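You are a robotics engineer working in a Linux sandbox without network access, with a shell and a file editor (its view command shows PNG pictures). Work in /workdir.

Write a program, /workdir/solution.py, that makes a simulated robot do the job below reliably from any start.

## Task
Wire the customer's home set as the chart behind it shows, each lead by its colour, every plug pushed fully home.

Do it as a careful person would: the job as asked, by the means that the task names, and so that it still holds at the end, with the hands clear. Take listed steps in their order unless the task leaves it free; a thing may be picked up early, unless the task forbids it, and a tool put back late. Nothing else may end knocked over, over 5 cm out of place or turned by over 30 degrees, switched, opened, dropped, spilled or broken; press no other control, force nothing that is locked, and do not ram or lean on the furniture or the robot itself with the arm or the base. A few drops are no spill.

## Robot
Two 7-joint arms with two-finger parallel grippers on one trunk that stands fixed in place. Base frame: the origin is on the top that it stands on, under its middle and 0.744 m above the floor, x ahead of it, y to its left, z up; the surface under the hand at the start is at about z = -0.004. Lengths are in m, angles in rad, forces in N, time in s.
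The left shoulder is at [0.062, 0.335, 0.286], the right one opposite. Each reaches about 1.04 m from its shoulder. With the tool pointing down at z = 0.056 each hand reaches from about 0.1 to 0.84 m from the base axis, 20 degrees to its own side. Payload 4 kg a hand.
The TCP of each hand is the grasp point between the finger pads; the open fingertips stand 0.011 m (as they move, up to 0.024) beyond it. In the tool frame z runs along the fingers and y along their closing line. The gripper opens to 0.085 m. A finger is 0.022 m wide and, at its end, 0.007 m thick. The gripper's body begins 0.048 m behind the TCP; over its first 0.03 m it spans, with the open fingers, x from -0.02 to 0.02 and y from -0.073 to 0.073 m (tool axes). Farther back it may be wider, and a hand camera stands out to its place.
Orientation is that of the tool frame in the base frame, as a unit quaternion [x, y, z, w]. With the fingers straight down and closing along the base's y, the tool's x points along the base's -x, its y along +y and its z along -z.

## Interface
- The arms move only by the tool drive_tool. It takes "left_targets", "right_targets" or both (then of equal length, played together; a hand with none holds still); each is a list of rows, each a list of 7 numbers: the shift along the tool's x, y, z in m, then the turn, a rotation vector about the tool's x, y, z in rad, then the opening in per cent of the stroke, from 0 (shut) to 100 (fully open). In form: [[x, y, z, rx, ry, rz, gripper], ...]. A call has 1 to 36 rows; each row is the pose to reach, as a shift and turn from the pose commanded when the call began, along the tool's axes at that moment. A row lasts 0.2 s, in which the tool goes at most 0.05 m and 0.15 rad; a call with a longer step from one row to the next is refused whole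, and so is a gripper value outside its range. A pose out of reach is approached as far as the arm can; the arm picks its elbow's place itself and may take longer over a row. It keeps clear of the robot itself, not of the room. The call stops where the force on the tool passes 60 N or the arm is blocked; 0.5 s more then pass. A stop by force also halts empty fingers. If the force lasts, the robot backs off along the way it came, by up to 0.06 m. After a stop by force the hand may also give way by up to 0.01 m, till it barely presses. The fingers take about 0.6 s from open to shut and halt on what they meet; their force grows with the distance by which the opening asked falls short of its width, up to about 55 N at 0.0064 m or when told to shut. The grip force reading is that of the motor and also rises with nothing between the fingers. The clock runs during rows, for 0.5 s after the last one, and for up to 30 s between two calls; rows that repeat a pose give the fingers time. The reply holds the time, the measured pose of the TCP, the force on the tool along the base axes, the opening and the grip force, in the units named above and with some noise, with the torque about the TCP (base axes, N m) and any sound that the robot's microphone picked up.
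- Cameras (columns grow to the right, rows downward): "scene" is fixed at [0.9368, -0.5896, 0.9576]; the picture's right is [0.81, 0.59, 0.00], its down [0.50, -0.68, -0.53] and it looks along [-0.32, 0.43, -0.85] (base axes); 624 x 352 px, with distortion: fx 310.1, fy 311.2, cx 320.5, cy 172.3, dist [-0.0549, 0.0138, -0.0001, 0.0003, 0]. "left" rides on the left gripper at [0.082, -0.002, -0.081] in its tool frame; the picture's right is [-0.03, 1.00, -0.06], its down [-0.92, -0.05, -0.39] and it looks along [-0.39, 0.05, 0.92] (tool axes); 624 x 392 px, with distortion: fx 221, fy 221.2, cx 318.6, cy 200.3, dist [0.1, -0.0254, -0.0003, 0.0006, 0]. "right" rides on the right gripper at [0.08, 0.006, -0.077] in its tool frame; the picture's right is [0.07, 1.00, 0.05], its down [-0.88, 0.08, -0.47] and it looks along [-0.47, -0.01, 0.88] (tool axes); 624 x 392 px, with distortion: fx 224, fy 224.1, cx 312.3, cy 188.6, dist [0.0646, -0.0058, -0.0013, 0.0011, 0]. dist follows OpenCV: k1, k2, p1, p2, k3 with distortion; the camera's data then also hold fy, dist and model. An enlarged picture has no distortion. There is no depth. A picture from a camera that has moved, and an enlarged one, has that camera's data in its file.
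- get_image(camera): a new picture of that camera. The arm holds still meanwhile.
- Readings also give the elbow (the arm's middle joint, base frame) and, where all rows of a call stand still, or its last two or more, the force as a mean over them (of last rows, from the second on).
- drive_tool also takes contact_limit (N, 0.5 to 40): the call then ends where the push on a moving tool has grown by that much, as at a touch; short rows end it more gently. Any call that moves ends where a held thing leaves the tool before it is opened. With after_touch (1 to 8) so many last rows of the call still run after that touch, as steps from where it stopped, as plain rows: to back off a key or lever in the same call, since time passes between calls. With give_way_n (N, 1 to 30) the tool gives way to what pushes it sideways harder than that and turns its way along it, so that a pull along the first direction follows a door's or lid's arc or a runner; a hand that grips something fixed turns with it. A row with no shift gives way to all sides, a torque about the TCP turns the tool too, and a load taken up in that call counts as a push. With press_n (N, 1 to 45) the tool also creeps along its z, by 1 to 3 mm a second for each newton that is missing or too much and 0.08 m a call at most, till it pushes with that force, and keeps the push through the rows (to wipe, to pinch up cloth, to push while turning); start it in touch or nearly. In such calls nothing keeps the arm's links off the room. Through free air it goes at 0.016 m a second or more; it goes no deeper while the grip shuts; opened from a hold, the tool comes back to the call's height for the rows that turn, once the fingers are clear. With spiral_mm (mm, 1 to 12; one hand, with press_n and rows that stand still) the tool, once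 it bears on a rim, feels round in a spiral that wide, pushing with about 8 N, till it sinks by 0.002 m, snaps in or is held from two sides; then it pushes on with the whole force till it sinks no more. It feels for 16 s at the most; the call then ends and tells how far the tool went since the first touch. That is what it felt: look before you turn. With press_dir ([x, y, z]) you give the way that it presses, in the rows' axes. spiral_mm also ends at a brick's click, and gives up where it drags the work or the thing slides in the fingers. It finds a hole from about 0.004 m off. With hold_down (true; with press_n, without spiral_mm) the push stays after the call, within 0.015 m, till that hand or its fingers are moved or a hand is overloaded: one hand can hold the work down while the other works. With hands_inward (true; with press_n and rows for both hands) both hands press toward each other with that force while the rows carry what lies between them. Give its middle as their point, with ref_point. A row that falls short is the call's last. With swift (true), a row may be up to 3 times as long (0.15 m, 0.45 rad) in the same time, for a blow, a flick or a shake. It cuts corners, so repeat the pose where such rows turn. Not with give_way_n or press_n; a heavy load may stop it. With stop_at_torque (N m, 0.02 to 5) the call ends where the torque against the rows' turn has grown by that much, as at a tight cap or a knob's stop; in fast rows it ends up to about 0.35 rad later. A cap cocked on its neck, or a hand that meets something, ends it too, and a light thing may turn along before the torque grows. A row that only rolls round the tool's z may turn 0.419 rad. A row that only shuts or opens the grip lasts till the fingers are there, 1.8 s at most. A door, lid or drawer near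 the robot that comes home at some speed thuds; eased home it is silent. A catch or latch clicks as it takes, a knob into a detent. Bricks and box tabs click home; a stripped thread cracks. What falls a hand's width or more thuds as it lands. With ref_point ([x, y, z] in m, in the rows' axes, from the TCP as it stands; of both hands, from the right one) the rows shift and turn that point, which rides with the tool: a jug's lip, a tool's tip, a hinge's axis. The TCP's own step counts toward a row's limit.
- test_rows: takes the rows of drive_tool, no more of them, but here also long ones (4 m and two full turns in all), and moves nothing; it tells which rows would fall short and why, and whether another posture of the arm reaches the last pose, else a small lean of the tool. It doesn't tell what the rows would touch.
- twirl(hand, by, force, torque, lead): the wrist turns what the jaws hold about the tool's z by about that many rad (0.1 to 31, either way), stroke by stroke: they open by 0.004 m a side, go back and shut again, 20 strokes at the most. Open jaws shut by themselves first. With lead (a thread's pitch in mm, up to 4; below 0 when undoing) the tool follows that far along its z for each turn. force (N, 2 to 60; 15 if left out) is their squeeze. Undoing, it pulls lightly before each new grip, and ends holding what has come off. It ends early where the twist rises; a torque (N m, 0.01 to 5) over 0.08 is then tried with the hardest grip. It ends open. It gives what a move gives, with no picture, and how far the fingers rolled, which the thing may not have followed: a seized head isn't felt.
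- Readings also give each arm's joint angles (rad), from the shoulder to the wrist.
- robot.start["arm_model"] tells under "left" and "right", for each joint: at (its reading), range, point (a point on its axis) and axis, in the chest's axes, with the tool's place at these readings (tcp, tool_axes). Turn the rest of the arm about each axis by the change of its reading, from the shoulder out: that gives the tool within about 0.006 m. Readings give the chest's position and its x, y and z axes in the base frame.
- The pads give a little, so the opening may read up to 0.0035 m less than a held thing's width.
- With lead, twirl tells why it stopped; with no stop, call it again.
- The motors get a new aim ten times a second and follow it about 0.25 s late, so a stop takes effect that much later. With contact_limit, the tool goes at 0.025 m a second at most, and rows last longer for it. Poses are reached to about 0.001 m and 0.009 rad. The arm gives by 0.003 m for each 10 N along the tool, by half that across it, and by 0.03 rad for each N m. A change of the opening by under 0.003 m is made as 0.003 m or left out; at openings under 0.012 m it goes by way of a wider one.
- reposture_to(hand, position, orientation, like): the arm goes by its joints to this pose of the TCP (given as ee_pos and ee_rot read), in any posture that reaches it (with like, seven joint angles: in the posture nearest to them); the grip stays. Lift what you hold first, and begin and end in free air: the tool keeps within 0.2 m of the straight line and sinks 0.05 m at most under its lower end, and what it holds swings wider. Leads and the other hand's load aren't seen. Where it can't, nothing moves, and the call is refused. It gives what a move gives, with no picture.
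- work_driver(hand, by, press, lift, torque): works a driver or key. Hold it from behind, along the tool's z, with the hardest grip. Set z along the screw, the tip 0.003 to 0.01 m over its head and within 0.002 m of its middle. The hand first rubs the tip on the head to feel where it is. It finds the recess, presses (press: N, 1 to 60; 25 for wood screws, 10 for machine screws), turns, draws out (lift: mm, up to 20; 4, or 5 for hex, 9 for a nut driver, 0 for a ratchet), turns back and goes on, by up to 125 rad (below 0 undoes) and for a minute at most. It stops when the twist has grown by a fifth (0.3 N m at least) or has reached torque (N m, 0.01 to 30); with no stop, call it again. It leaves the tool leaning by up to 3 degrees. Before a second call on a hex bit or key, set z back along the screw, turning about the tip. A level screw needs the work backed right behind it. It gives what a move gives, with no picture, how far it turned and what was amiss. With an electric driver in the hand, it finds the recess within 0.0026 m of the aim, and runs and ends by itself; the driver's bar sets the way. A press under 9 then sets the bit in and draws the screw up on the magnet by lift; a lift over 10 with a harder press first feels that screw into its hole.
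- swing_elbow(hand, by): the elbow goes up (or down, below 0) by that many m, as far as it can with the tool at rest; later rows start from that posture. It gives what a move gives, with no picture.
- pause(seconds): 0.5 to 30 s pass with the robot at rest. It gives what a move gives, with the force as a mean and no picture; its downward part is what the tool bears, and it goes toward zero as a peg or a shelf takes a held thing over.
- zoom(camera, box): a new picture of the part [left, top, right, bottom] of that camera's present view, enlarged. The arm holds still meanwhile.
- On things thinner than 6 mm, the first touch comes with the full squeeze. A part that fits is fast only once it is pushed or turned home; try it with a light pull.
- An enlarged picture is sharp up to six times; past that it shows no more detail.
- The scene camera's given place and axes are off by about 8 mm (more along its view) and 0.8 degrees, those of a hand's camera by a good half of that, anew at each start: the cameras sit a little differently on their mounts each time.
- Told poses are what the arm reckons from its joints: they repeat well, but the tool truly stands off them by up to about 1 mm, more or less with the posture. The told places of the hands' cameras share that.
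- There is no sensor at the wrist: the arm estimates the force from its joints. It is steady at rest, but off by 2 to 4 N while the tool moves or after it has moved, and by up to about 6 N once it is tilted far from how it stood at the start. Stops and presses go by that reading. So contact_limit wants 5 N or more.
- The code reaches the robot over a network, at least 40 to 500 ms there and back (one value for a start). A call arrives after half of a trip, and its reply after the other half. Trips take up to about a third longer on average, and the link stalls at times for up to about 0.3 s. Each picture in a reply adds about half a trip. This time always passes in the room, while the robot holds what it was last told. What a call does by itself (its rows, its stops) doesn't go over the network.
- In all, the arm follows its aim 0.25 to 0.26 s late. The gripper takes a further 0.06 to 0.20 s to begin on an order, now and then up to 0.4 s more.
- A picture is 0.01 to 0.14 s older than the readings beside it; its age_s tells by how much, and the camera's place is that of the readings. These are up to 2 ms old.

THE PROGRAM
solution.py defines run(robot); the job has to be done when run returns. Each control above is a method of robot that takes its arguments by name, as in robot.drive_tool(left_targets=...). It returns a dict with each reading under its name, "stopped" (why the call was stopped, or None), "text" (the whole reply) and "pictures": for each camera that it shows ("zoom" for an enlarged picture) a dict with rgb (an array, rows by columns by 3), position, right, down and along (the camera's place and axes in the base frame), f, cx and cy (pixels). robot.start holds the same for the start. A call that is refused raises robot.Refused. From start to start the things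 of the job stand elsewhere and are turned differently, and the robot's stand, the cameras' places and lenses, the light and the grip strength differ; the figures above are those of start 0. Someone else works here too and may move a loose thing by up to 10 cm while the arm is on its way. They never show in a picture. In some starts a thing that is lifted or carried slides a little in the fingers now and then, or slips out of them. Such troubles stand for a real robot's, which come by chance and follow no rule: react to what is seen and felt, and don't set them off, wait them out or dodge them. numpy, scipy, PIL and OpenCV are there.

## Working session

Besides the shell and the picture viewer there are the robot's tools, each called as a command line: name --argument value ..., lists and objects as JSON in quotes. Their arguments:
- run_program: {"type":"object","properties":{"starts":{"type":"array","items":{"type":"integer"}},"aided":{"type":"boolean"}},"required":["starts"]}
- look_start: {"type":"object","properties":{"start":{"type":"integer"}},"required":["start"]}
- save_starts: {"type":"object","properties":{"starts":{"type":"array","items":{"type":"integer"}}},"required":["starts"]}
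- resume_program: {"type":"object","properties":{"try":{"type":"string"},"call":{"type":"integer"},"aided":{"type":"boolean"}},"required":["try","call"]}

Start 0 reads:
clock: 0.0
left_ee_pos: [0.5395, 0.0654, 0.3487]
left_ee_rot: [0.0, 1.0, 0.0, 0.0]
left_force: [0.0, 0.0, 0.0]
left_ft_torque: [0.0, 0.0, 0.0]
left_grip_width: 0.0851
left_grip_force: 0.1
left_joint angles: [0.36, 0.613, -0.321, 0.901, 0.183, 1.653, 2.531]
left_elbow: [0.2871, 0.2512, 0.6308]
right_ee_pos: [0.3801, -0.2587, 0.352]
right_ee_rot: [0.0, 1.0, 0.0, 0.0]
right_force: [0.0, 0.0, 0.0]
right_ft_torque: [0.0, 0.0, 0.0]
right_grip_width: 0.0851
right_grip_force: 0.1
right_joint angles: [2.208, -0.648, 1.216, 1.698, 0.606, 1.676, 2.143]
right_elbow: [0.2161, -0.5239, 0.6249]
chest position: [-0.0, 0.0, 0.2855]
chest axes: [[1.0, -0.0002, 0.0], [0.0002, 1.0, 0.0], [0.0, 0.0, 1.0]]
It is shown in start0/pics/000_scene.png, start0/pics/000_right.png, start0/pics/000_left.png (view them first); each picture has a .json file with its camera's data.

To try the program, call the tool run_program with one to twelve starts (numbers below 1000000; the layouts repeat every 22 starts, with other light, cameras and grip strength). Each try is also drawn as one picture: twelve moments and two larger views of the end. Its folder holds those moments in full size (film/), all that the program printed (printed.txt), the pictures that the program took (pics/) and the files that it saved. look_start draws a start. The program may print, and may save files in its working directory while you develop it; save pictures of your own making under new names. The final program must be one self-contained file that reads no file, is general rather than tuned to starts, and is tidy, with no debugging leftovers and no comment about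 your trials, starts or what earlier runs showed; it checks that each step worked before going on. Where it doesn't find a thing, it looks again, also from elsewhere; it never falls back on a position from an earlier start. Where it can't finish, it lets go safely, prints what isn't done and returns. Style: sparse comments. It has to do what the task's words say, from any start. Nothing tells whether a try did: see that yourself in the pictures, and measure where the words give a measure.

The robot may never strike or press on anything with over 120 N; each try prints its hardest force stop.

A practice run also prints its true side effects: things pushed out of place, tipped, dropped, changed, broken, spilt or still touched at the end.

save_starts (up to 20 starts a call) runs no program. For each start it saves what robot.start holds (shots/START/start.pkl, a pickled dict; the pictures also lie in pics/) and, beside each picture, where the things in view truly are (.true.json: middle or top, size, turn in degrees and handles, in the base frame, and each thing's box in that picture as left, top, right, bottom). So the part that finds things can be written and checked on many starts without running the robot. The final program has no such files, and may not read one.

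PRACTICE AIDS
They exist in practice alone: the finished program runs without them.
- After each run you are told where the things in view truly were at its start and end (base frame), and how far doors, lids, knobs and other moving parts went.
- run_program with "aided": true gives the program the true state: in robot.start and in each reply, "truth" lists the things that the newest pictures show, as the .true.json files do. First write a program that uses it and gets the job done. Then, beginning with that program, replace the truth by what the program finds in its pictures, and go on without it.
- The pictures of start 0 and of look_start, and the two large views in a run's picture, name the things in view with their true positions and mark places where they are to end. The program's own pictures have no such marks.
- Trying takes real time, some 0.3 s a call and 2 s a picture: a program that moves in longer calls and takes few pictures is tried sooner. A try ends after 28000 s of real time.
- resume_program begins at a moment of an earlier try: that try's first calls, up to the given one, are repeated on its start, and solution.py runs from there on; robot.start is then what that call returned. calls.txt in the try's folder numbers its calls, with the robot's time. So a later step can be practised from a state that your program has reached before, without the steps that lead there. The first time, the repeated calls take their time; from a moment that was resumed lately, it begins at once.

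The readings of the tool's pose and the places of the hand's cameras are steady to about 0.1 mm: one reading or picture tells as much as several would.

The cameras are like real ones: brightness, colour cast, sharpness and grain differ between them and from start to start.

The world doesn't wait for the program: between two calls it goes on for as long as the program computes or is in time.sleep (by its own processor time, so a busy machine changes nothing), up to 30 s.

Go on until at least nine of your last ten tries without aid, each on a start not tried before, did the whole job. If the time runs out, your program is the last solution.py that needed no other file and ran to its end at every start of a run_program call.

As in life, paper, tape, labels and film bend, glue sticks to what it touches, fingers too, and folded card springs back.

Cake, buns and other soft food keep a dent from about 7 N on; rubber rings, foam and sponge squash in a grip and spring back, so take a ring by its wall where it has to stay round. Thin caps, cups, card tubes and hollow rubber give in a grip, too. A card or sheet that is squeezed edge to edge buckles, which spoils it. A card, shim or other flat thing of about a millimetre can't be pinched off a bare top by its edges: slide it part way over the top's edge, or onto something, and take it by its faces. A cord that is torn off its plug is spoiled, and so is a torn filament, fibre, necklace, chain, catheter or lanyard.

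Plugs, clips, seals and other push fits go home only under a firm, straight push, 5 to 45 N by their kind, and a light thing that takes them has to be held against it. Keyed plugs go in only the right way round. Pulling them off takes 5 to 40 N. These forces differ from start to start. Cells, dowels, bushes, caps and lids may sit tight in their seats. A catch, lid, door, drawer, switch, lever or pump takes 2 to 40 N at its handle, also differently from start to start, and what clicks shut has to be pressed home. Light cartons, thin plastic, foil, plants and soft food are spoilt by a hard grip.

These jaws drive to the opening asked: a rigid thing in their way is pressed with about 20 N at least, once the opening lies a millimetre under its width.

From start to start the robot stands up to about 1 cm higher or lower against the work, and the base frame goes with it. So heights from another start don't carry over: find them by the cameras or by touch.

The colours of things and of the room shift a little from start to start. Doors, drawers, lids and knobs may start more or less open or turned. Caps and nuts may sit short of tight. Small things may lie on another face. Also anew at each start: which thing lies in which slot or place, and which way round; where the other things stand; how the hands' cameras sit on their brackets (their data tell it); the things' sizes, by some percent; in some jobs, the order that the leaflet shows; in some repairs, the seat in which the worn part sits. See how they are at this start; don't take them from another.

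```bash
cd /workdir; ls -laR . | head -50; cat start0/pics/*.json; nproc; python3 -c "import cv2,numpy,scipy;print(cv2.__version__,numpy.__version__,scipy.__version__)"
```

```text
.:
total 16
drwxr-xr-x  4 agent agent 4096 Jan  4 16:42 .
drwxr-xr-x 22 root  root  4096 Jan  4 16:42 ..
drwxr-xr-x  2 agent agent 4096 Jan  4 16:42 pics
drwxr-xr-x  3 agent agent 4096 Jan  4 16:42 start0

./pics:
total 8
drwxr-xr-x 2 agent agent 4096 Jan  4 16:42 .
drwxr-xr-x 4 agent agent 4096 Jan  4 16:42 ..

./start0:
total 12
drwxr-xr-x 3 agent agent 4096 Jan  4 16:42 .
drwxr-xr-x 4 agent agent 4096 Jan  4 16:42 ..
drwxr-xr-x 2 agent agent 4096 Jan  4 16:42 pics

./start0/pics:
total 1080
drwxr-xr-x 2 agent agent   4096 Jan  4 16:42 .
drwxr-xr-x 3 agent agent   4096 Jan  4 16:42 ..
-rw-r--r-- 1 agent agent    270 Jan  1  1970 000_left.json
-rw-r--r-- 1 agent agent 349437 Jan  1  1970 000_left.png
-rw-r--r-- 1 agent agent    279 Jan  1  1970 000_right.json
-rw-r--r-- 1 agent agent 353220 Jan  1  1970 000_right.png
-rw-r--r-- 1 agent agent    276 Jan  1  1970 000_scene.json
-rw-r--r-- 1 agent agent 374162 Jan  1  1970 000_scene.png
{"position": [0.4578, 0.0636, 0.4306], "right": [0.0308, 0.9977, 0.062], "down": [0.92, -0.0525, 0.3885], "along": [0.3907, 0.045, -0.9194], "f": 221.0, "cx": 318.6, "cy": 200.3, "fy": 221.2, "dist": [0.1, -0.0254, -0.0003, 0.0006, 0], "model": "radial", "age_s": 0.018}{"position": [0.3003, -0.254, 0.4291], "right": [-0.0683, 0.9965, -0.0498], "down": [0.8802, 0.0837, 0.4671], "along": [0.4696, -0.0119, -0.8828], "f": 224.0, "cx": 312.3, "cy": 188.6, "fy": 224.1, "dist": [0.0646, -0.0058, -0.0013, 0.0011, 0], "model": "radial", "age_s": 0.024}{"position": [0.9368, -0.5896, 0.9576], "right": [0.8077, 0.5896, 0.0], "down": [0.4984, -0.6828, -0.5343], "along": [-0.315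, 0.4316, -0.8453], "f": 310.1, "cx": 320.5, "cy": 172.3, "fy": 311.2, "dist": [-0.0549, 0.0138, -0.0001, 0.0003, 0], "model": "radial", "age_s": 0.045}2
4.12.0 2.3.5 1.16.1
```

View /workdir/start0/pics/000_scene.png

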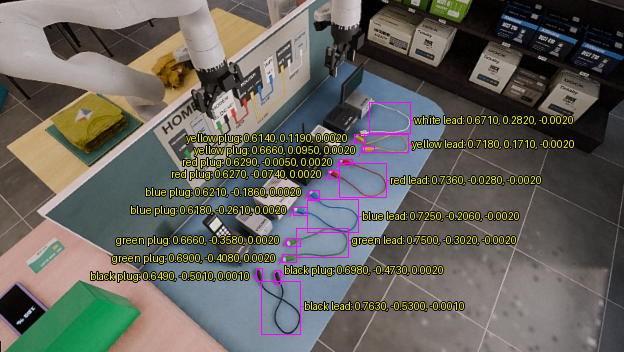

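View /workdir/start0/pics/000_right.png

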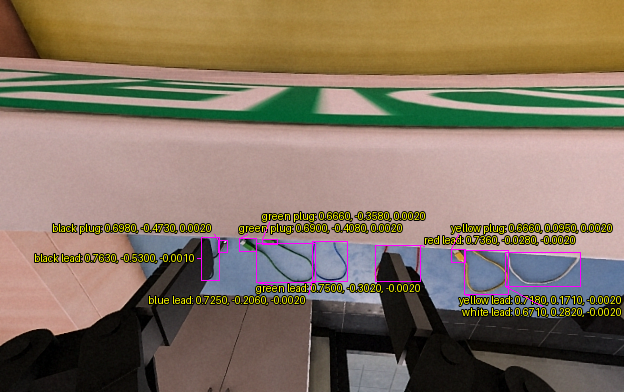

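View /workdir/start0/pics/000_left.png

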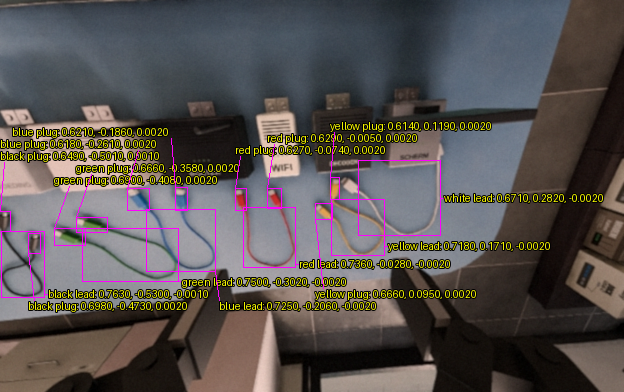

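save_starts --starts '[0,1,2,3,4,5,6,7,8,9,10,11,12,13,14,15,16,17,18,19]'

```text
shots/0: start.pkl, pics/000_scene.true.json, pics/000_right.true.json, pics/000_left.true.json
shots/1: start.pkl, pics/000_scene.true.json, pics/000_right.true.json, pics/000_left.true.json
shots/2: start.pkl, pics/000_scene.true.json, pics/000_right.true.json, pics/000_left.true.json
shots/3: start.pkl, pics/000_scene.true.json, pics/000_right.true.json, pics/000_left.true.json
shots/4: start.pkl, pics/000_scene.true.json, pics/000_right.true.json, pics/000_left.true.json
shots/5: start.pkl, pics/000_scene.true.json, pics/000_right.true.json, pics/000_left.true.json
shots/6: start.pkl, pics/000_scene.true.json, pics/000_right.true.json, pics/000_left.true.json
shots/7: start.pkl, pics/000_scene.true.json, pics/000_right.true.json, pics/000_left.true.json
shots/8: start.pkl, pics/000_scene.true.json, pics/000_right.true.json, pics/000_left.true.json
shots/9: start.pkl, pics/000_scene.true.json, pics/000_right.true.json, pics/000_left.true.json
shots/10: start.pkl, pics/000_scene.true.json, pics/000_right.true.json, pics/000_left.true.json
shots/11: start.pkl, pics/000_scene.true.json, pics/000_right.true.json, pics/000_left.true.json
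shots/12: start.pkl, pics/000_scene.true.json, pics/000_right.true.json, pics/000_left.true.json
shots/13: start.pkl, pics/000_scene.true.json, pics/000_right.true.json, pics/000_left.true.json
shots/14: start.pkl, pics/000_scene.true.json, pics/000_right.true.json, pics/000_left.true.json
shots/15: start.pkl, pics/000_scene.true.json, pics/000_right.true.json, pics/000_left.true.json
shots/16: start.pkl, pics/000_scene.true.json, pics/000_right.true.json, pics/000_left.true.json
shots/17: start.pkl, pics/000_scene.true.json, pics/000_right.true.json, pics/000_left.true.json
shots/18: start.pkl, pics/000_scene.true.json, pics/000_right.true.json, pics/000_left.true.json
shots/19: start.pkl, pics/000_scene.true.json, pics/000_right.true.json, pics/000_left.true.json
```

```bash
cd /workdir; ls shots/0 shots/0/pics; cat shots/0/pics/000_scene.true.json; echo; cat shots/0/pics/000_left.true.json; python3 -c "
import pickle
d=pickle.load(open('shots/0/start.pkl','rb'))
for k,v in d.items():
    if k=='pictures':
        for c,p in v.items(): print(c,{a:(b if a!='rgb' else b.shape) for a,b in p.items()})
    else: print(k,v)
"
```

```text
shots/0:
pics
start.pkl

shots/0/pics:
000_left.json
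000_left.png
000_left.true.json
000_right.json
000_right.png
000_right.true.json
000_scene.json
000_scene.png
000_scene.true.json
{"time_s": 0.0, "things": [{"name": "green lead", "centre": [0.75, -0.302, -0.002], "corners": [[0.78, -0.239, -0.002], [0.677, -0.34, 0.002], [0.704, -0.391, 0.002], [0.812, -0.288, -0.002]], "top_z": 0.002, "box": [296, 228, 348, 257]}, {"name": "green plug", "centre": [0.69, -0.408, 0.002], "size": [0.014, 0.012, 0.046], "yaw": 142.0, "tilt": 90, "foot_top_z": [-0.004, 0.008], "box": [282, 254, 296, 262]}, {"name": "green plug", "centre": [0.666, -0.358, 0.002], "size": [0.014, 0.012, 0.046], "yaw": 149.0, "tilt": 90, "foot_top_z": [-0.004, 0.008], "box": [286, 238, 300, 246]}, {"name": "black lead", "centre": [0.763, -0.53, -0.001], "corners": [[0.715, -0.483, 0.003], [0.666, -0.511, 0.001], [0.814, -0.576, -0.002], [0.826, -0.529, -0.002]], "top_z": 0.003, "box": [261, 281, 300, 334]}, {"name": "black plug", "centre": [0.698, -0.473, 0.002], "size": [0.011, 0.011, 0.043], "yaw": 60.0, "tilt": 87, "foot_top_z": [-0.005, 0.008], "box": [274, 270, 280, 284]}, {"name": "black plug", "centre": [0.649, -0.501, 0.001], "size": [0.011, 0.011, 0.043], "yaw": 59.0, "tilt": 90, "foot_top_z": [-0.005, 0.007], "box": [256, 268, 262, 281]}, {"name": "red lead", "centre": [0.736, -0.028, -0.002], "corners": [[0.649, 0.003, 0.002], [0.648, -0.073, 0.002], [0.785, -0.066, -0.002], [0.793, 0.008, -0.002]], "top_z": 0.002, "box": [339, 163, 386, 197]}, {"name": "red plug", "centre": [0.627, -0.074, 0.002], "size": [0.014, 0.012, 0.046], "yaw": 93.0, "tilt": 90, "foot_top_z": [-0.004, 0.008], "box": [328, 170, 339, 178]}, {"name": "red plug", "centre": [0.629, -0.005, 0.002], "size": [0.014, 0.012, 0.046], "yaw": 112.0, "tilt": 90, "foot_top_z": [-0.004, 0.008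], "box": [339, 159, 352, 165]}, {"name": "yellow lead", "centre": [0.718, 0.171, -0.002], "corners": [[0.733, 0.231, -0.002], [0.635, 0.116, 0.002], [0.681, 0.11, 0.002], [0.785, 0.191, -0.002]], "top_z": 0.002, "box": [364, 134, 408, 152]}, {"name": "yellow plug", "centre": [0.666, 0.095, 0.002], "size": [0.014, 0.012, 0.046], "yaw": 134.0, "tilt": 90, "foot_top_z": [-0.004, 0.008], "box": [362, 146, 374, 152]}, {"name": "yellow plug", "centre": [0.614, 0.119, 0.002], "size": [0.014, 0.012, 0.046], "yaw": 82.0, "tilt": 90, "foot_top_z": [-0.004, 0.008], "box": [354, 134, 364, 143]}, {"name": "blue lead", "centre": [0.725, -0.206, -0.002], "corners": [[0.781, -0.161, -0.002], [0.642, -0.189, 0.002], [0.638, -0.254, 0.002], [0.788, -0.221, -0.002]], "top_z": 0.002, "box": [307, 199, 358, 232]}, {"name": "blue plug", "centre": [0.618, -0.261, 0.002], "size": [0.014, 0.012, 0.046], "yaw": 108.0, "tilt": 90, "foot_top_z": [-0.004, 0.008], "box": [293, 207, 307, 215]}, {"name": "blue plug", "centre": [0.621, -0.186, 0.002], "size": [0.014, 0.012, 0.046], "yaw": 82.0, "tilt": 90, "foot_top_z": [-0.004, 0.008], "box": [308, 190, 319, 200]}, {"name": "white lead", "centre": [0.671, 0.282, -0.002], "corners": [[0.712, 0.335, -0.002], [0.563, 0.324, 0.001], [0.623, 0.167, 0.001], [0.733, 0.27, -0.002]], "top_z": 0.001, "box": [369, 102, 410, 133]}]}
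{"time_s": 0.0, "things": [{"name": "green lead", "centre": [0.75, -0.302, -0.002], "corners": [[0.78, -0.239, -0.002], [0.677, -0.34, 0.002], [0.704, -0.391, 0.002], [0.812, -0.288, -0.002]], "top_z": 0.002, "box": [82, 228, 178, 281]}, {"name": "green plug", "centre": [0.69, -0.408, 0.002], "size": [0.014, 0.012, 0.046], "yaw": 142.0, "tilt": 90, "foot_top_z": [-0.004, 0.008], "box": [54, 228, 85, 245]}, {"name": "green plug", "centre": [0.666, -0.358, 0.002], "size": [0.014, 0.012, 0.046], "yaw": 149.0, "tilt": 90, "foot_top_z": [-0.004, 0.008], "box": [76, 217, 107, 232]}, {"name": "black lead", "centre": [0.763, -0.53, -0.001], "corners": [[0.715, -0.483, 0.003], [0.666, -0.511, 0.001], [0.814, -0.576, -0.002], [0.826, -0.529, -0.002]], "top_z": 0.003, "box": [1, 231, 44, 297]}, {"name": "black plug", "centre": [0.698, -0.473, 0.002], "size": [0.011, 0.011, 0.043], "yaw": 60.0, "tilt": 87, "foot_top_z": [-0.005, 0.008], "box": [28, 233, 40, 253]}, {"name": "black plug", "centre": [0.649, -0.501, 0.001], "size": [0.011, 0.011, 0.043], "yaw": 59.0, "tilt": 90, "foot_top_z": [-0.005, 0.007], "box": [-2, 211, 10, 231]}, {"name": "red lead", "centre": [0.736, -0.028, -0.002], "corners": [[0.649, 0.003, 0.002], [0.648, -0.073, 0.002], [0.785, -0.066, -0.002], [0.793, 0.008, -0.002]], "top_z": 0.002, "box": [243, 207, 295, 267]}, {"name": "red plug", "centre": [0.627, -0.074, 0.002], "size": [0.014, 0.012, 0.046], "yaw": 93.0, "tilt": 90, "foot_top_z": [-0.004, 0.008], "box": [235, 188, 246, 210]}, {"name": "red plug", "centre": [0.629, -0.005, 0.002], "size": [0.014, 0.012, 0.046], "yaw": 112.0, "tilt": 90, "foot_top_z": [-0.004, 0.008], "box": [267, 188, 281, 208]}, {"name": "yellow lead", "centre": [0.718, 0.171, -0.002], "corners": [[0.733, 0.231, -0.002], [0.635, 0.116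, 0.002], [0.681, 0.11, 0.002], [0.785, 0.191, -0.002]], "top_z": 0.002, "box": [331, 199, 384, 255]}, {"name": "yellow plug", "centre": [0.666, 0.095, 0.002], "size": [0.014, 0.012, 0.046], "yaw": 134.0, "tilt": 90, "foot_top_z": [-0.004, 0.008], "box": [315, 203, 332, 219]}, {"name": "yellow plug", "centre": [0.614, 0.119, 0.002], "size": [0.014, 0.012, 0.046], "yaw": 82.0, "tilt": 90, "foot_top_z": [-0.004, 0.008], "box": [330, 177, 339, 199]}, {"name": "blue lead", "centre": [0.725, -0.206, -0.002], "corners": [[0.781, -0.161, -0.002], [0.642, -0.189, 0.002], [0.638, -0.254, 0.002], [0.788, -0.221, -0.002]], "top_z": 0.002, "box": [146, 209, 215, 271]}, {"name": "blue plug", "centre": [0.618, -0.261, 0.002], "size": [0.014, 0.012, 0.046], "yaw": 108.0, "tilt": 90, "foot_top_z": [-0.004, 0.008], "box": [127, 188, 149, 210]}, {"name": "blue plug", "centre": [0.621, -0.186, 0.002], "size": [0.014, 0.012, 0.046], "yaw": 82.0, "tilt": 90, "foot_top_z": [-0.004, 0.008], "box": [175, 187, 187, 210]}, {"name": "white lead", "centre": [0.671, 0.282, -0.002], "corners": [[0.712, 0.335, -0.002], [0.563, 0.324, 0.001], [0.623, 0.167, 0.001], [0.733, 0.27, -0.002]], "top_z": 0.001, "box": [358, 160, 440, 235]}]}stopped None
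text clock: 0.0
left_ee_pos: [0.5395, 0.0654, 0.3487]
left_ee_rot: [0.0, 1.0, 0.0, 0.0]
left_force: [0.0, 0.0, 0.0]
left_ft_torque: [0.0, 0.0, 0.0]
left_grip_width: 0.0851
left_grip_force: 0.1
left_joint angles: [0.36, 0.613, -0.321, 0.901, 0.183, 1.653, 2.531]
left_elbow: [0.2871, 0.2512, 0.6308]
right_ee_pos: [0.3801, -0.2587, 0.352]
right_ee_rot: [0.0, 1.0, 0.0, 0.0]
right_force: [0.0, 0.0, 0.0]
right_ft_torque: [0.0, 0.0, 0.0]
right_grip_width: 0.0851
right_grip_force: 0.1
right_joint angles: [2.208, -0.648, 1.216, 1.698, 0.606, 1.676, 2.143]
right_elbow: [0.2161, -0.5239, 0.6249]
chest position: [-0.0, 0.0, 0.2855]
chest axes: [[1.0, -0.0002, 0.0], [0.0002, 1.0, 0.0], [0.0, 0.0, 1.0]]
clock 0.0
left_ee_pos [0.5395, 0.0654, 0.3487]
left_ee_rot [0.0, 1.0, 0.0, 0.0]
left_force [0.0, 0.0, 0.0]
left_ft_torque [0.0, 0.0, 0.0]
left_grip_width 0.0851
left_grip_force 0.1
left_joint angles [0.36, 0.613, -0.321, 0.901, 0.183, 1.653, 2.531]
left_elbow [0.2871, 0.2512, 0.6308]
right_ee_pos [0.3801, -0.2587, 0.352]
right_ee_rot [0.0, 1.0, 0.0, 0.0]
right_force [0.0, 0.0, 0.0]
right_ft_torque [0.0, 0.0, 0.0]
right_grip_width 0.0851
right_grip_force 0.1
right_joint angles [2.208, -0.648, 1.216, 1.698, 0.606, 1.676, 2.143]
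right_elbow [0.2161, -0.5239, 0.6249]
chest position [-0.0, 0.0, 0.2855]
chest axes [[1.0, -0.0002, 0.0], [0.0002, 1.0, 0.0], [0.0, 0.0, 1.0]]
scene {'position': array([ 0.9368, -0.5896,  0.9576]), 'right': array([0.8077, 0.5896, 0.    ]), 'down': array([ 0.4984, -0.6828, -0.5343]), 'along': array([-0.315 ,  0.4316, -0.8453]), 'f': 310.1, 'cx': 320.5, 'cy': 172.3, 'fy': 311.2, 'dist': array([-0.0549,  0.0138, -0.0001,  0.0003,  0.    ]), 'model': 'radial', 'age_s': 0.045, 'rgb': (352, 624, 3)}
right {'position': array([ 0.3003, -0.254 ,  0.4291]), 'right': array([-0.0683,  0.9965, -0.0498]), 'down': array([0.8802, 0.0837, 0.4671]), 'along': array([ 0.4696, -0.0119, -0.8828]), 'f': 224.0, 'cx': 312.3, 'cy': 188.6, 'fy': 224.1, 'dist': array([ 0.0646, -0.0058, -0.0013,  0.0011,  0.    ]), 'model': 'radial', 'age_s': 0.024, 'rgb': (392, 624, 3)}
left {'position': array([0.4578, 0.0636, 0.4306]), 'right': array([0.0308, 0.9977, 0.062 ]), 'down': array([ 0.92  , -0.0525,  0.3885]), 'along': array([ 0.3907,  0.045 , -0.9194]), 'f': 221.0, 'cx': 318.6, 'cy': 200.3, 'fy': 221.2, 'dist': array([ 0.1   , -0.0254, -0.0003,  0.0006,  0.    ]), 'model': 'radial', 'age_s': 0.018, 'rgb': (392, 624, 3)}
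arm_model {'left': {'at': [0.36006, 0.61191, -0.32184, 0.89989, 0.18326, 1.6523, 2.53073], 'range': [[-3.05433, 3.05433], [-2.19911, 2.19911], [-3.05433, 3.05433], [0.03491, 2.53073], [-3.05433, 3.05433], [-2.04204, 2.04204], [-3.05433, 3.05433]], 'point': [[0.06, 0.33, -0.1283], [0.0619, 0.335, 0.0], [0.1772, 0.2984, 0.1723], [0.2866, 0.2508, 0.3456], [0.4531, 0.1265, 0.3639], [0.5394, 0.0657, 0.3726], [0.5394, 0.0655, 0.2052]], 'axis': [[0.0, 0.0, -1.0], [0.3524, 0.9359, 0.0], [0.5375, -0.2024, 0.8186], [0.5765, 0.7966, -0.1816], [0.8162, -0.5719, 0.0822], [0.5739, 0.8189, 0.0], [0.0006, -0.0004, -1.0]], 'slides': [False, False, False, False, False, False, False], 'tcp': [0.5395, 0.0655, 0.0631], 'tool_axes': [[-1.0, 0.0003, -0.0006], [0.0003, 1.0, -0.0004], [0.0006, -0.0004, -1.0]]}, 'right': {'at': [2.20837, -0.64699, 1.21719, 1.69908, 0.60511, 1.67587, 2.14274], 'range': [[-3.05433, 3.05433], [-2.19911, 2.19911], [-3.05433, 3.05433], [0.03491, 2.53073], [-3.05433, 3.05433], [-2.04204, 2.04204], [-3.05433, 3.05433]], 'point': [[0.06, -0.33, -0.1283], [0.0643, -0.3268, 0.0], [0.1449, -0.4249, 0.1679], [0.2158, -0.5243, 0.3394], [0.3235, -0.3475, 0.3649], [0.3804, -0.2589, 0.376], [0.3803, -0.2588, 0.2085]], 'axis': [[0.0, 0.0, 1.0], [-0.8035, -0.5953, 0.0], [-0.3589, 0.4844, -0.7979], [-0.7239, 0.3952, 0.5655], [-0.5385, -0.836, -0.105], [-0.8407, 0.5416, -0.0003], [-0.0004, 0.0, 1.0]], 'slides': [False, False, False, False, False, False, False], 'tcp': [0.3803, -0.2588, 0.0665], 'tool_axes': [[-1.0, 0.0004, -0.0004], [0.0004, 1.0, 0.0], [0.0004, 0.0, -1.0]]}}
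```

```bash
cd /workdir; mkdir -p v; python3 -c "
import pickle,cv2,numpy as np
for n,rng in enumerate([range(0,6),range(6,12),range(12,18)]):
  ims=[]
  for i in rng:
    d=pickle.load(open(f'shots/{i}/start.pkl','rb'))
    im=d['pictures']['scene']['rgb'][...,::-1].copy()
    im=cv2.resize(im,None,fx=1.5,fy=1.5,interpolation=cv2.INTER_CUBIC)
    cv2.putText(im,str(i),(10,30),0,1,(0,255,255),2)
    ims.append(im)
  cv2.imwrite(f'v/sc{n}.png',np.vstack([np.hstack(ims[j:j+2]) for j in (0,2,4)]))
"
```

```text
(no output)
```

View /workdir/v/sc0.png

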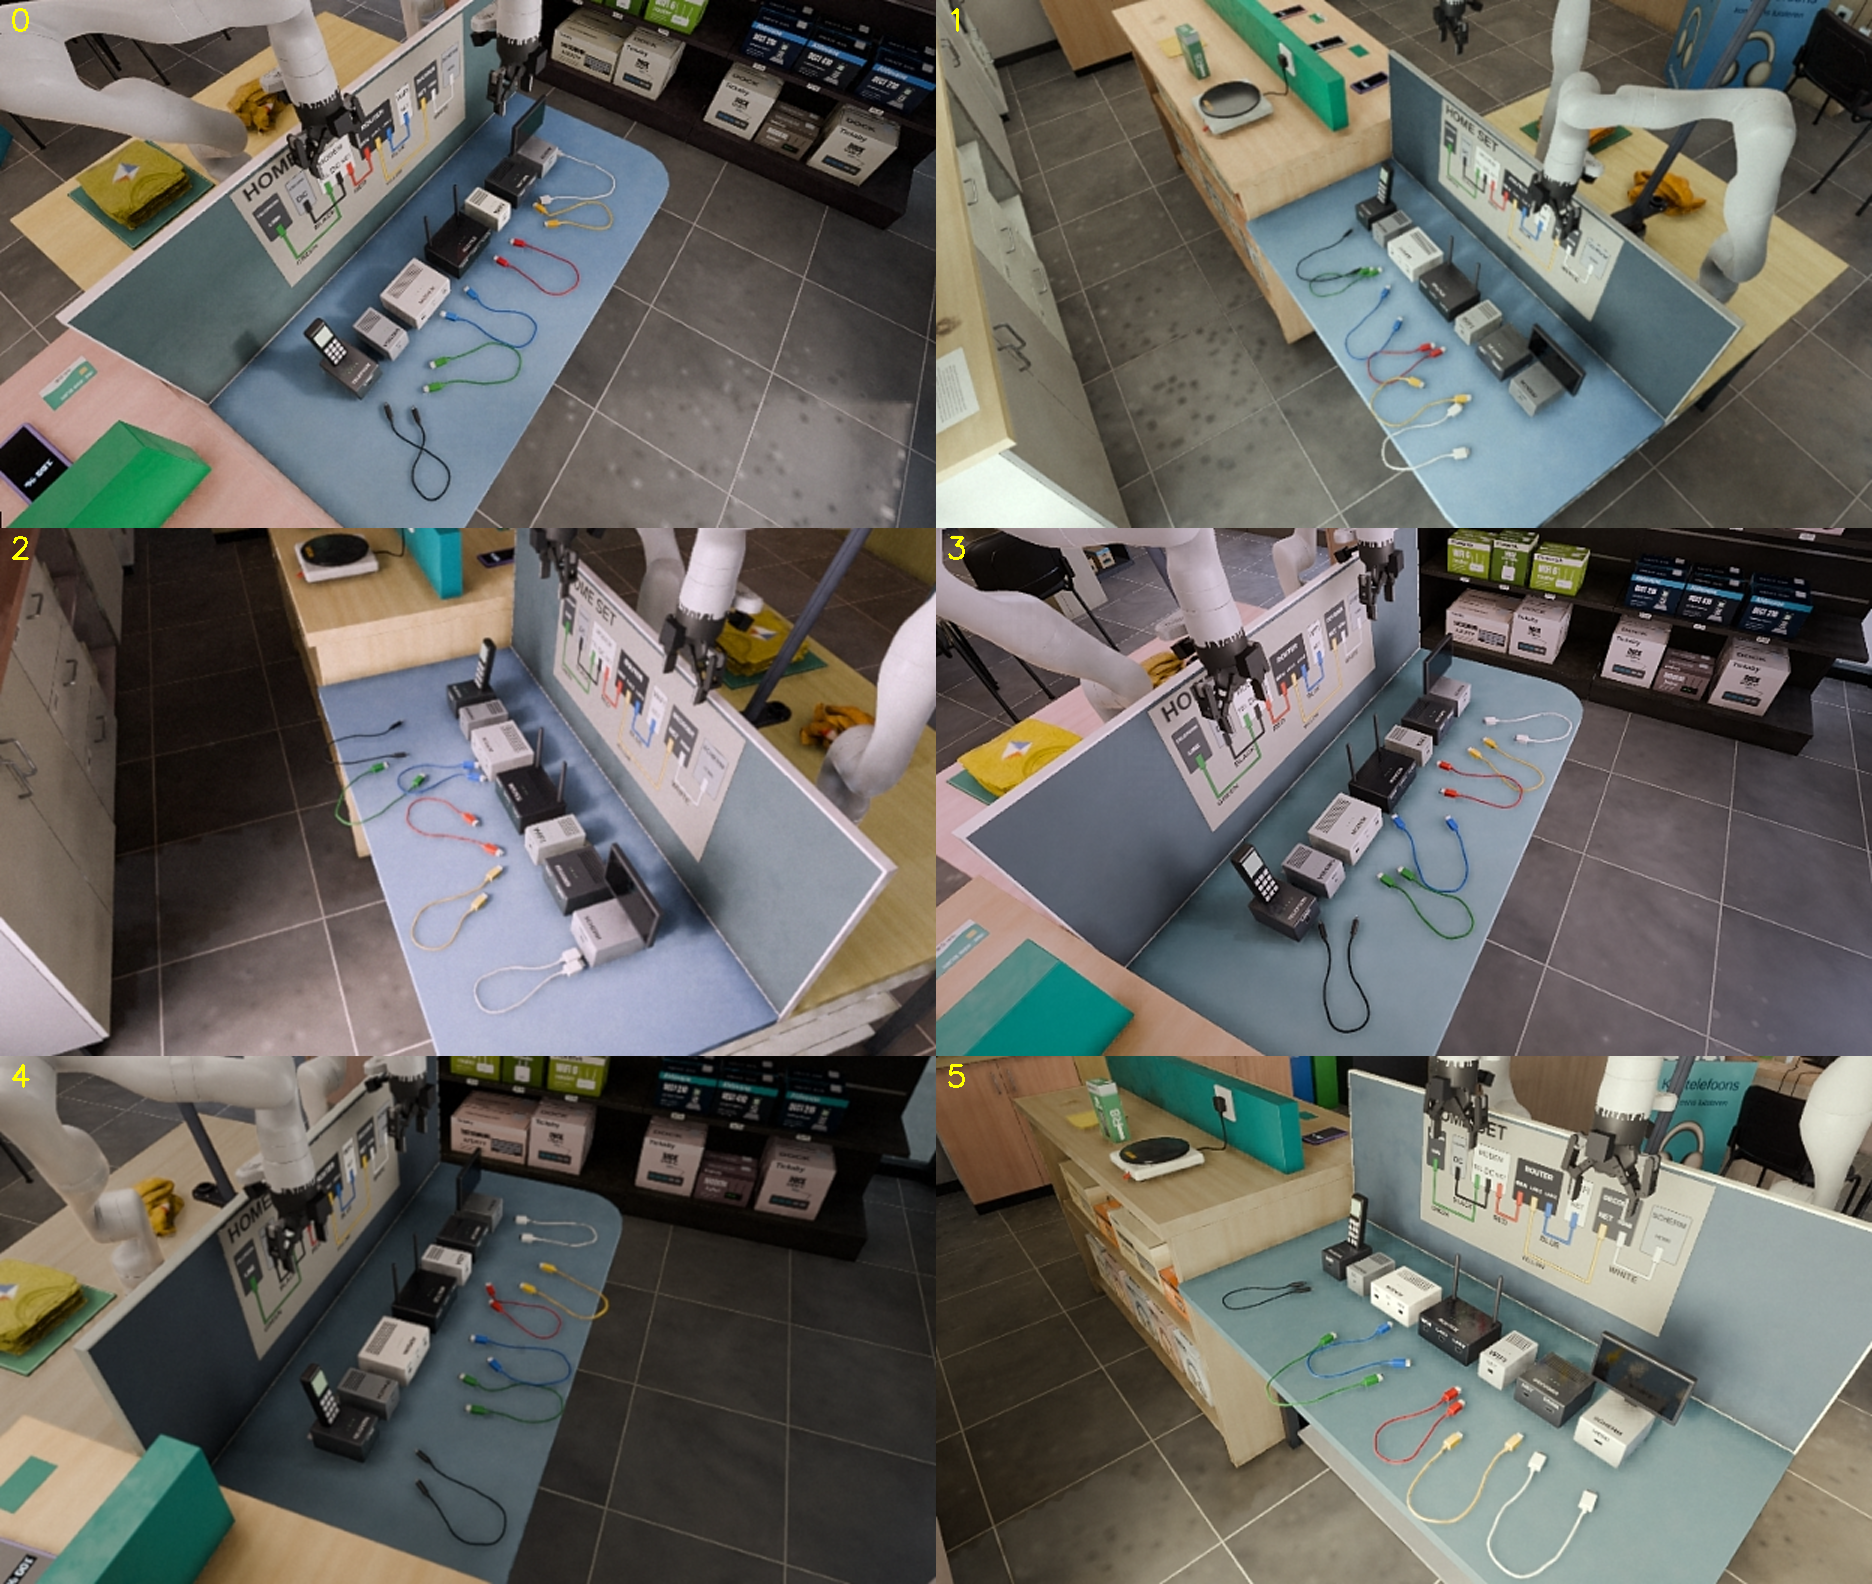

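View /workdir/v/sc1.png

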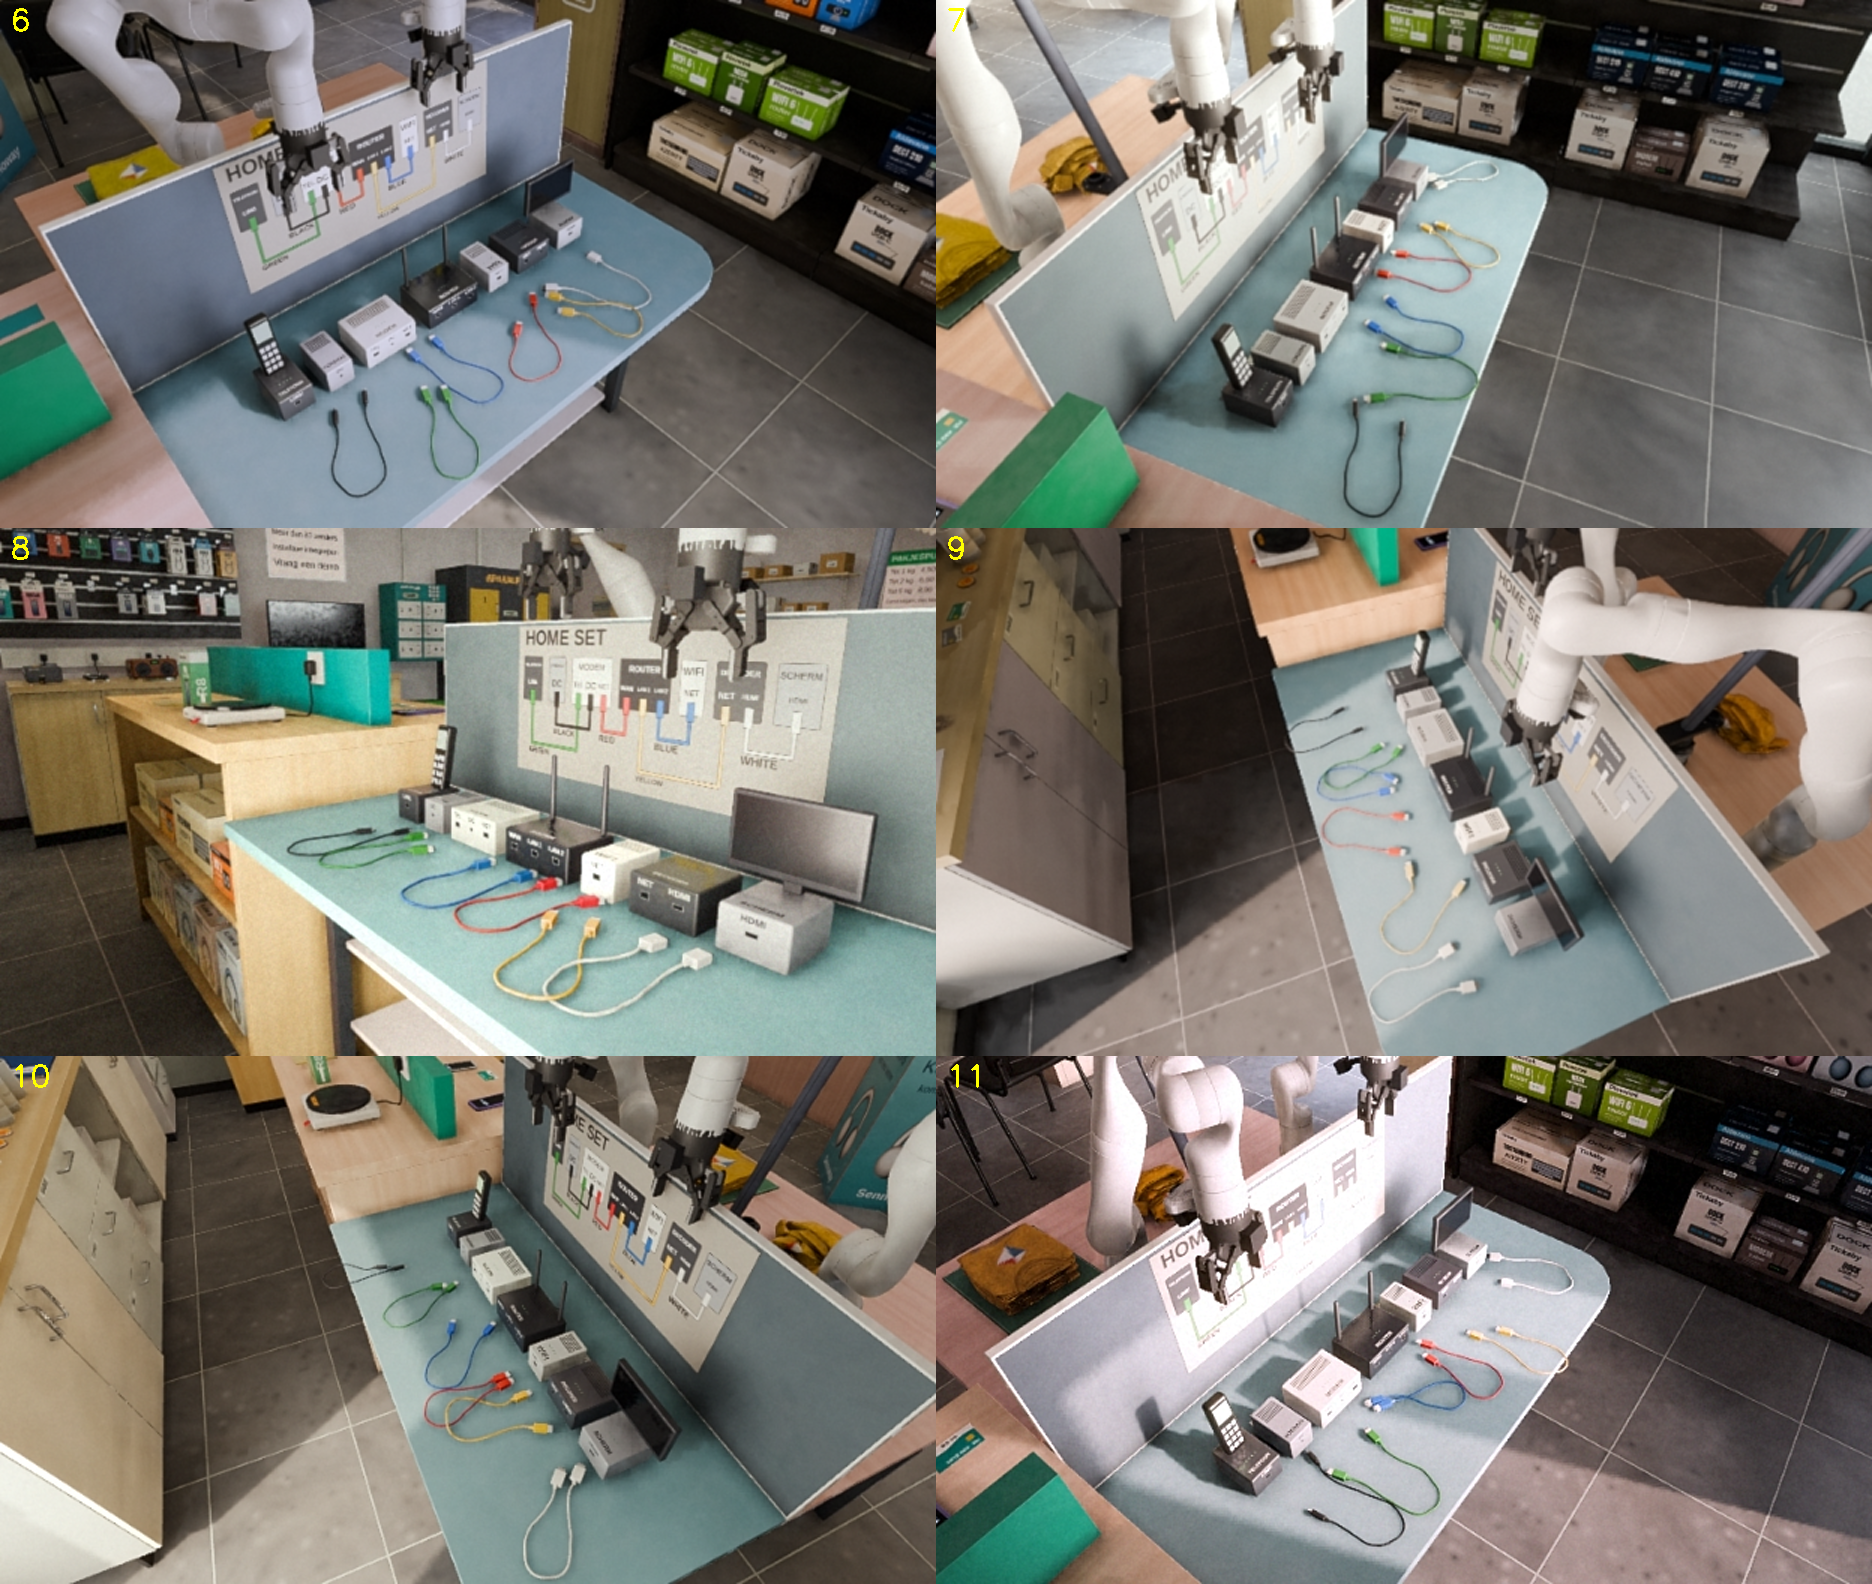

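View /workdir/v/sc2.png

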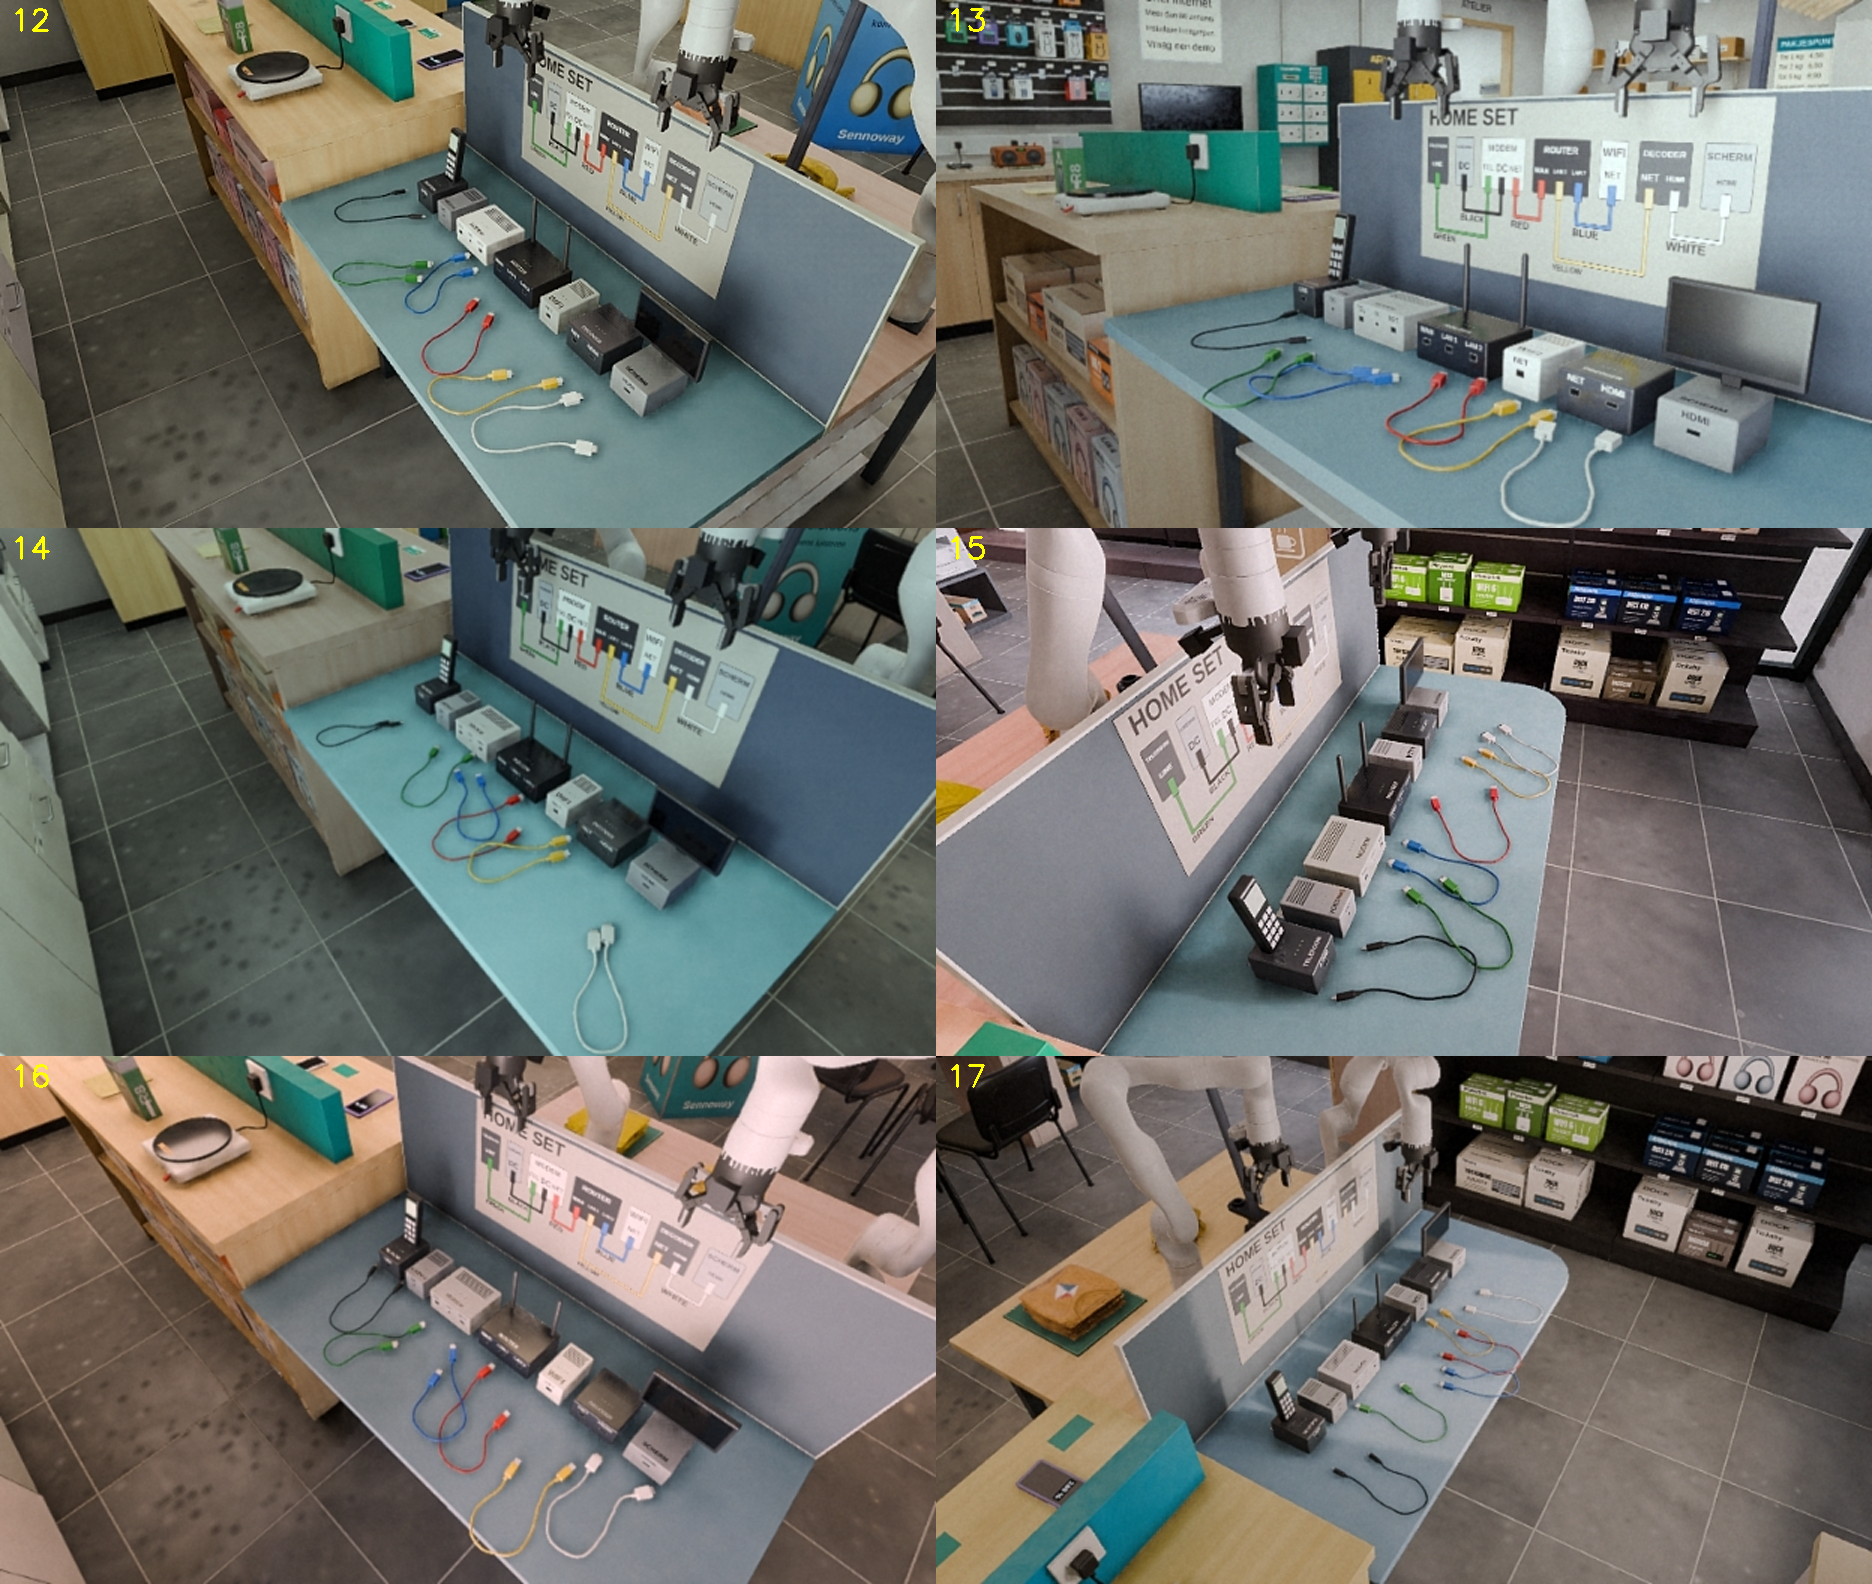

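save_starts --starts '[20,21,22,23,24,25,26,27,28,29,30,31,32,33,34,35,36,37,38,39]'

```text
shots/20: start.pkl, pics/000_scene.true.json, pics/000_right.true.json, pics/000_left.true.json
shots/21: start.pkl, pics/000_scene.true.json, pics/000_right.true.json, pics/000_left.true.json
shots/22: start.pkl, pics/000_scene.true.json, pics/000_right.true.json, pics/000_left.true.json
shots/23: start.pkl, pics/000_scene.true.json, pics/000_right.true.json, pics/000_left.true.json
shots/24: start.pkl, pics/000_scene.true.json, pics/000_right.true.json, pics/000_left.true.json
shots/25: start.pkl, pics/000_scene.true.json, pics/000_right.true.json, pics/000_left.true.json
shots/26: start.pkl, pics/000_scene.true.json, pics/000_right.true.json, pics/000_left.true.json
shots/27: start.pkl, pics/000_scene.true.json, pics/000_right.true.json, pics/000_left.true.json
shots/28: start.pkl, pics/000_scene.true.json, pics/000_right.true.json, pics/000_left.true.json
shots/29: start.pkl, pics/000_scene.true.json, pics/000_right.true.json, pics/000_left.true.json
shots/30: start.pkl, pics/000_scene.true.json, pics/000_right.true.json, pics/000_left.true.json
shots/31: start.pkl, pics/000_scene.true.json, pics/000_right.true.json, pics/000_left.true.json
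shots/32: start.pkl, pics/000_scene.true.json, pics/000_right.true.json, pics/000_left.true.json
shots/33: start.pkl, pics/000_scene.true.json, pics/000_right.true.json, pics/000_left.true.json
shots/34: start.pkl, pics/000_scene.true.json, pics/000_right.true.json, pics/000_left.true.json
shots/35: start.pkl, pics/000_scene.true.json, pics/000_right.true.json, pics/000_left.true.json
shots/36: start.pkl, pics/000_scene.true.json, pics/000_right.true.json, pics/000_left.true.json
shots/37: start.pkl, pics/000_scene.true.json, pics/000_right.true.json, pics/000_left.true.json
shots/38: start.pkl, pics/000_scene.true.json, pics/000_right.true.json, pics/000_left.true.json
shots/39: start.pkl, pics/000_scene.true.json, pics/000_right.true.json, pics/000_left.true.json
```

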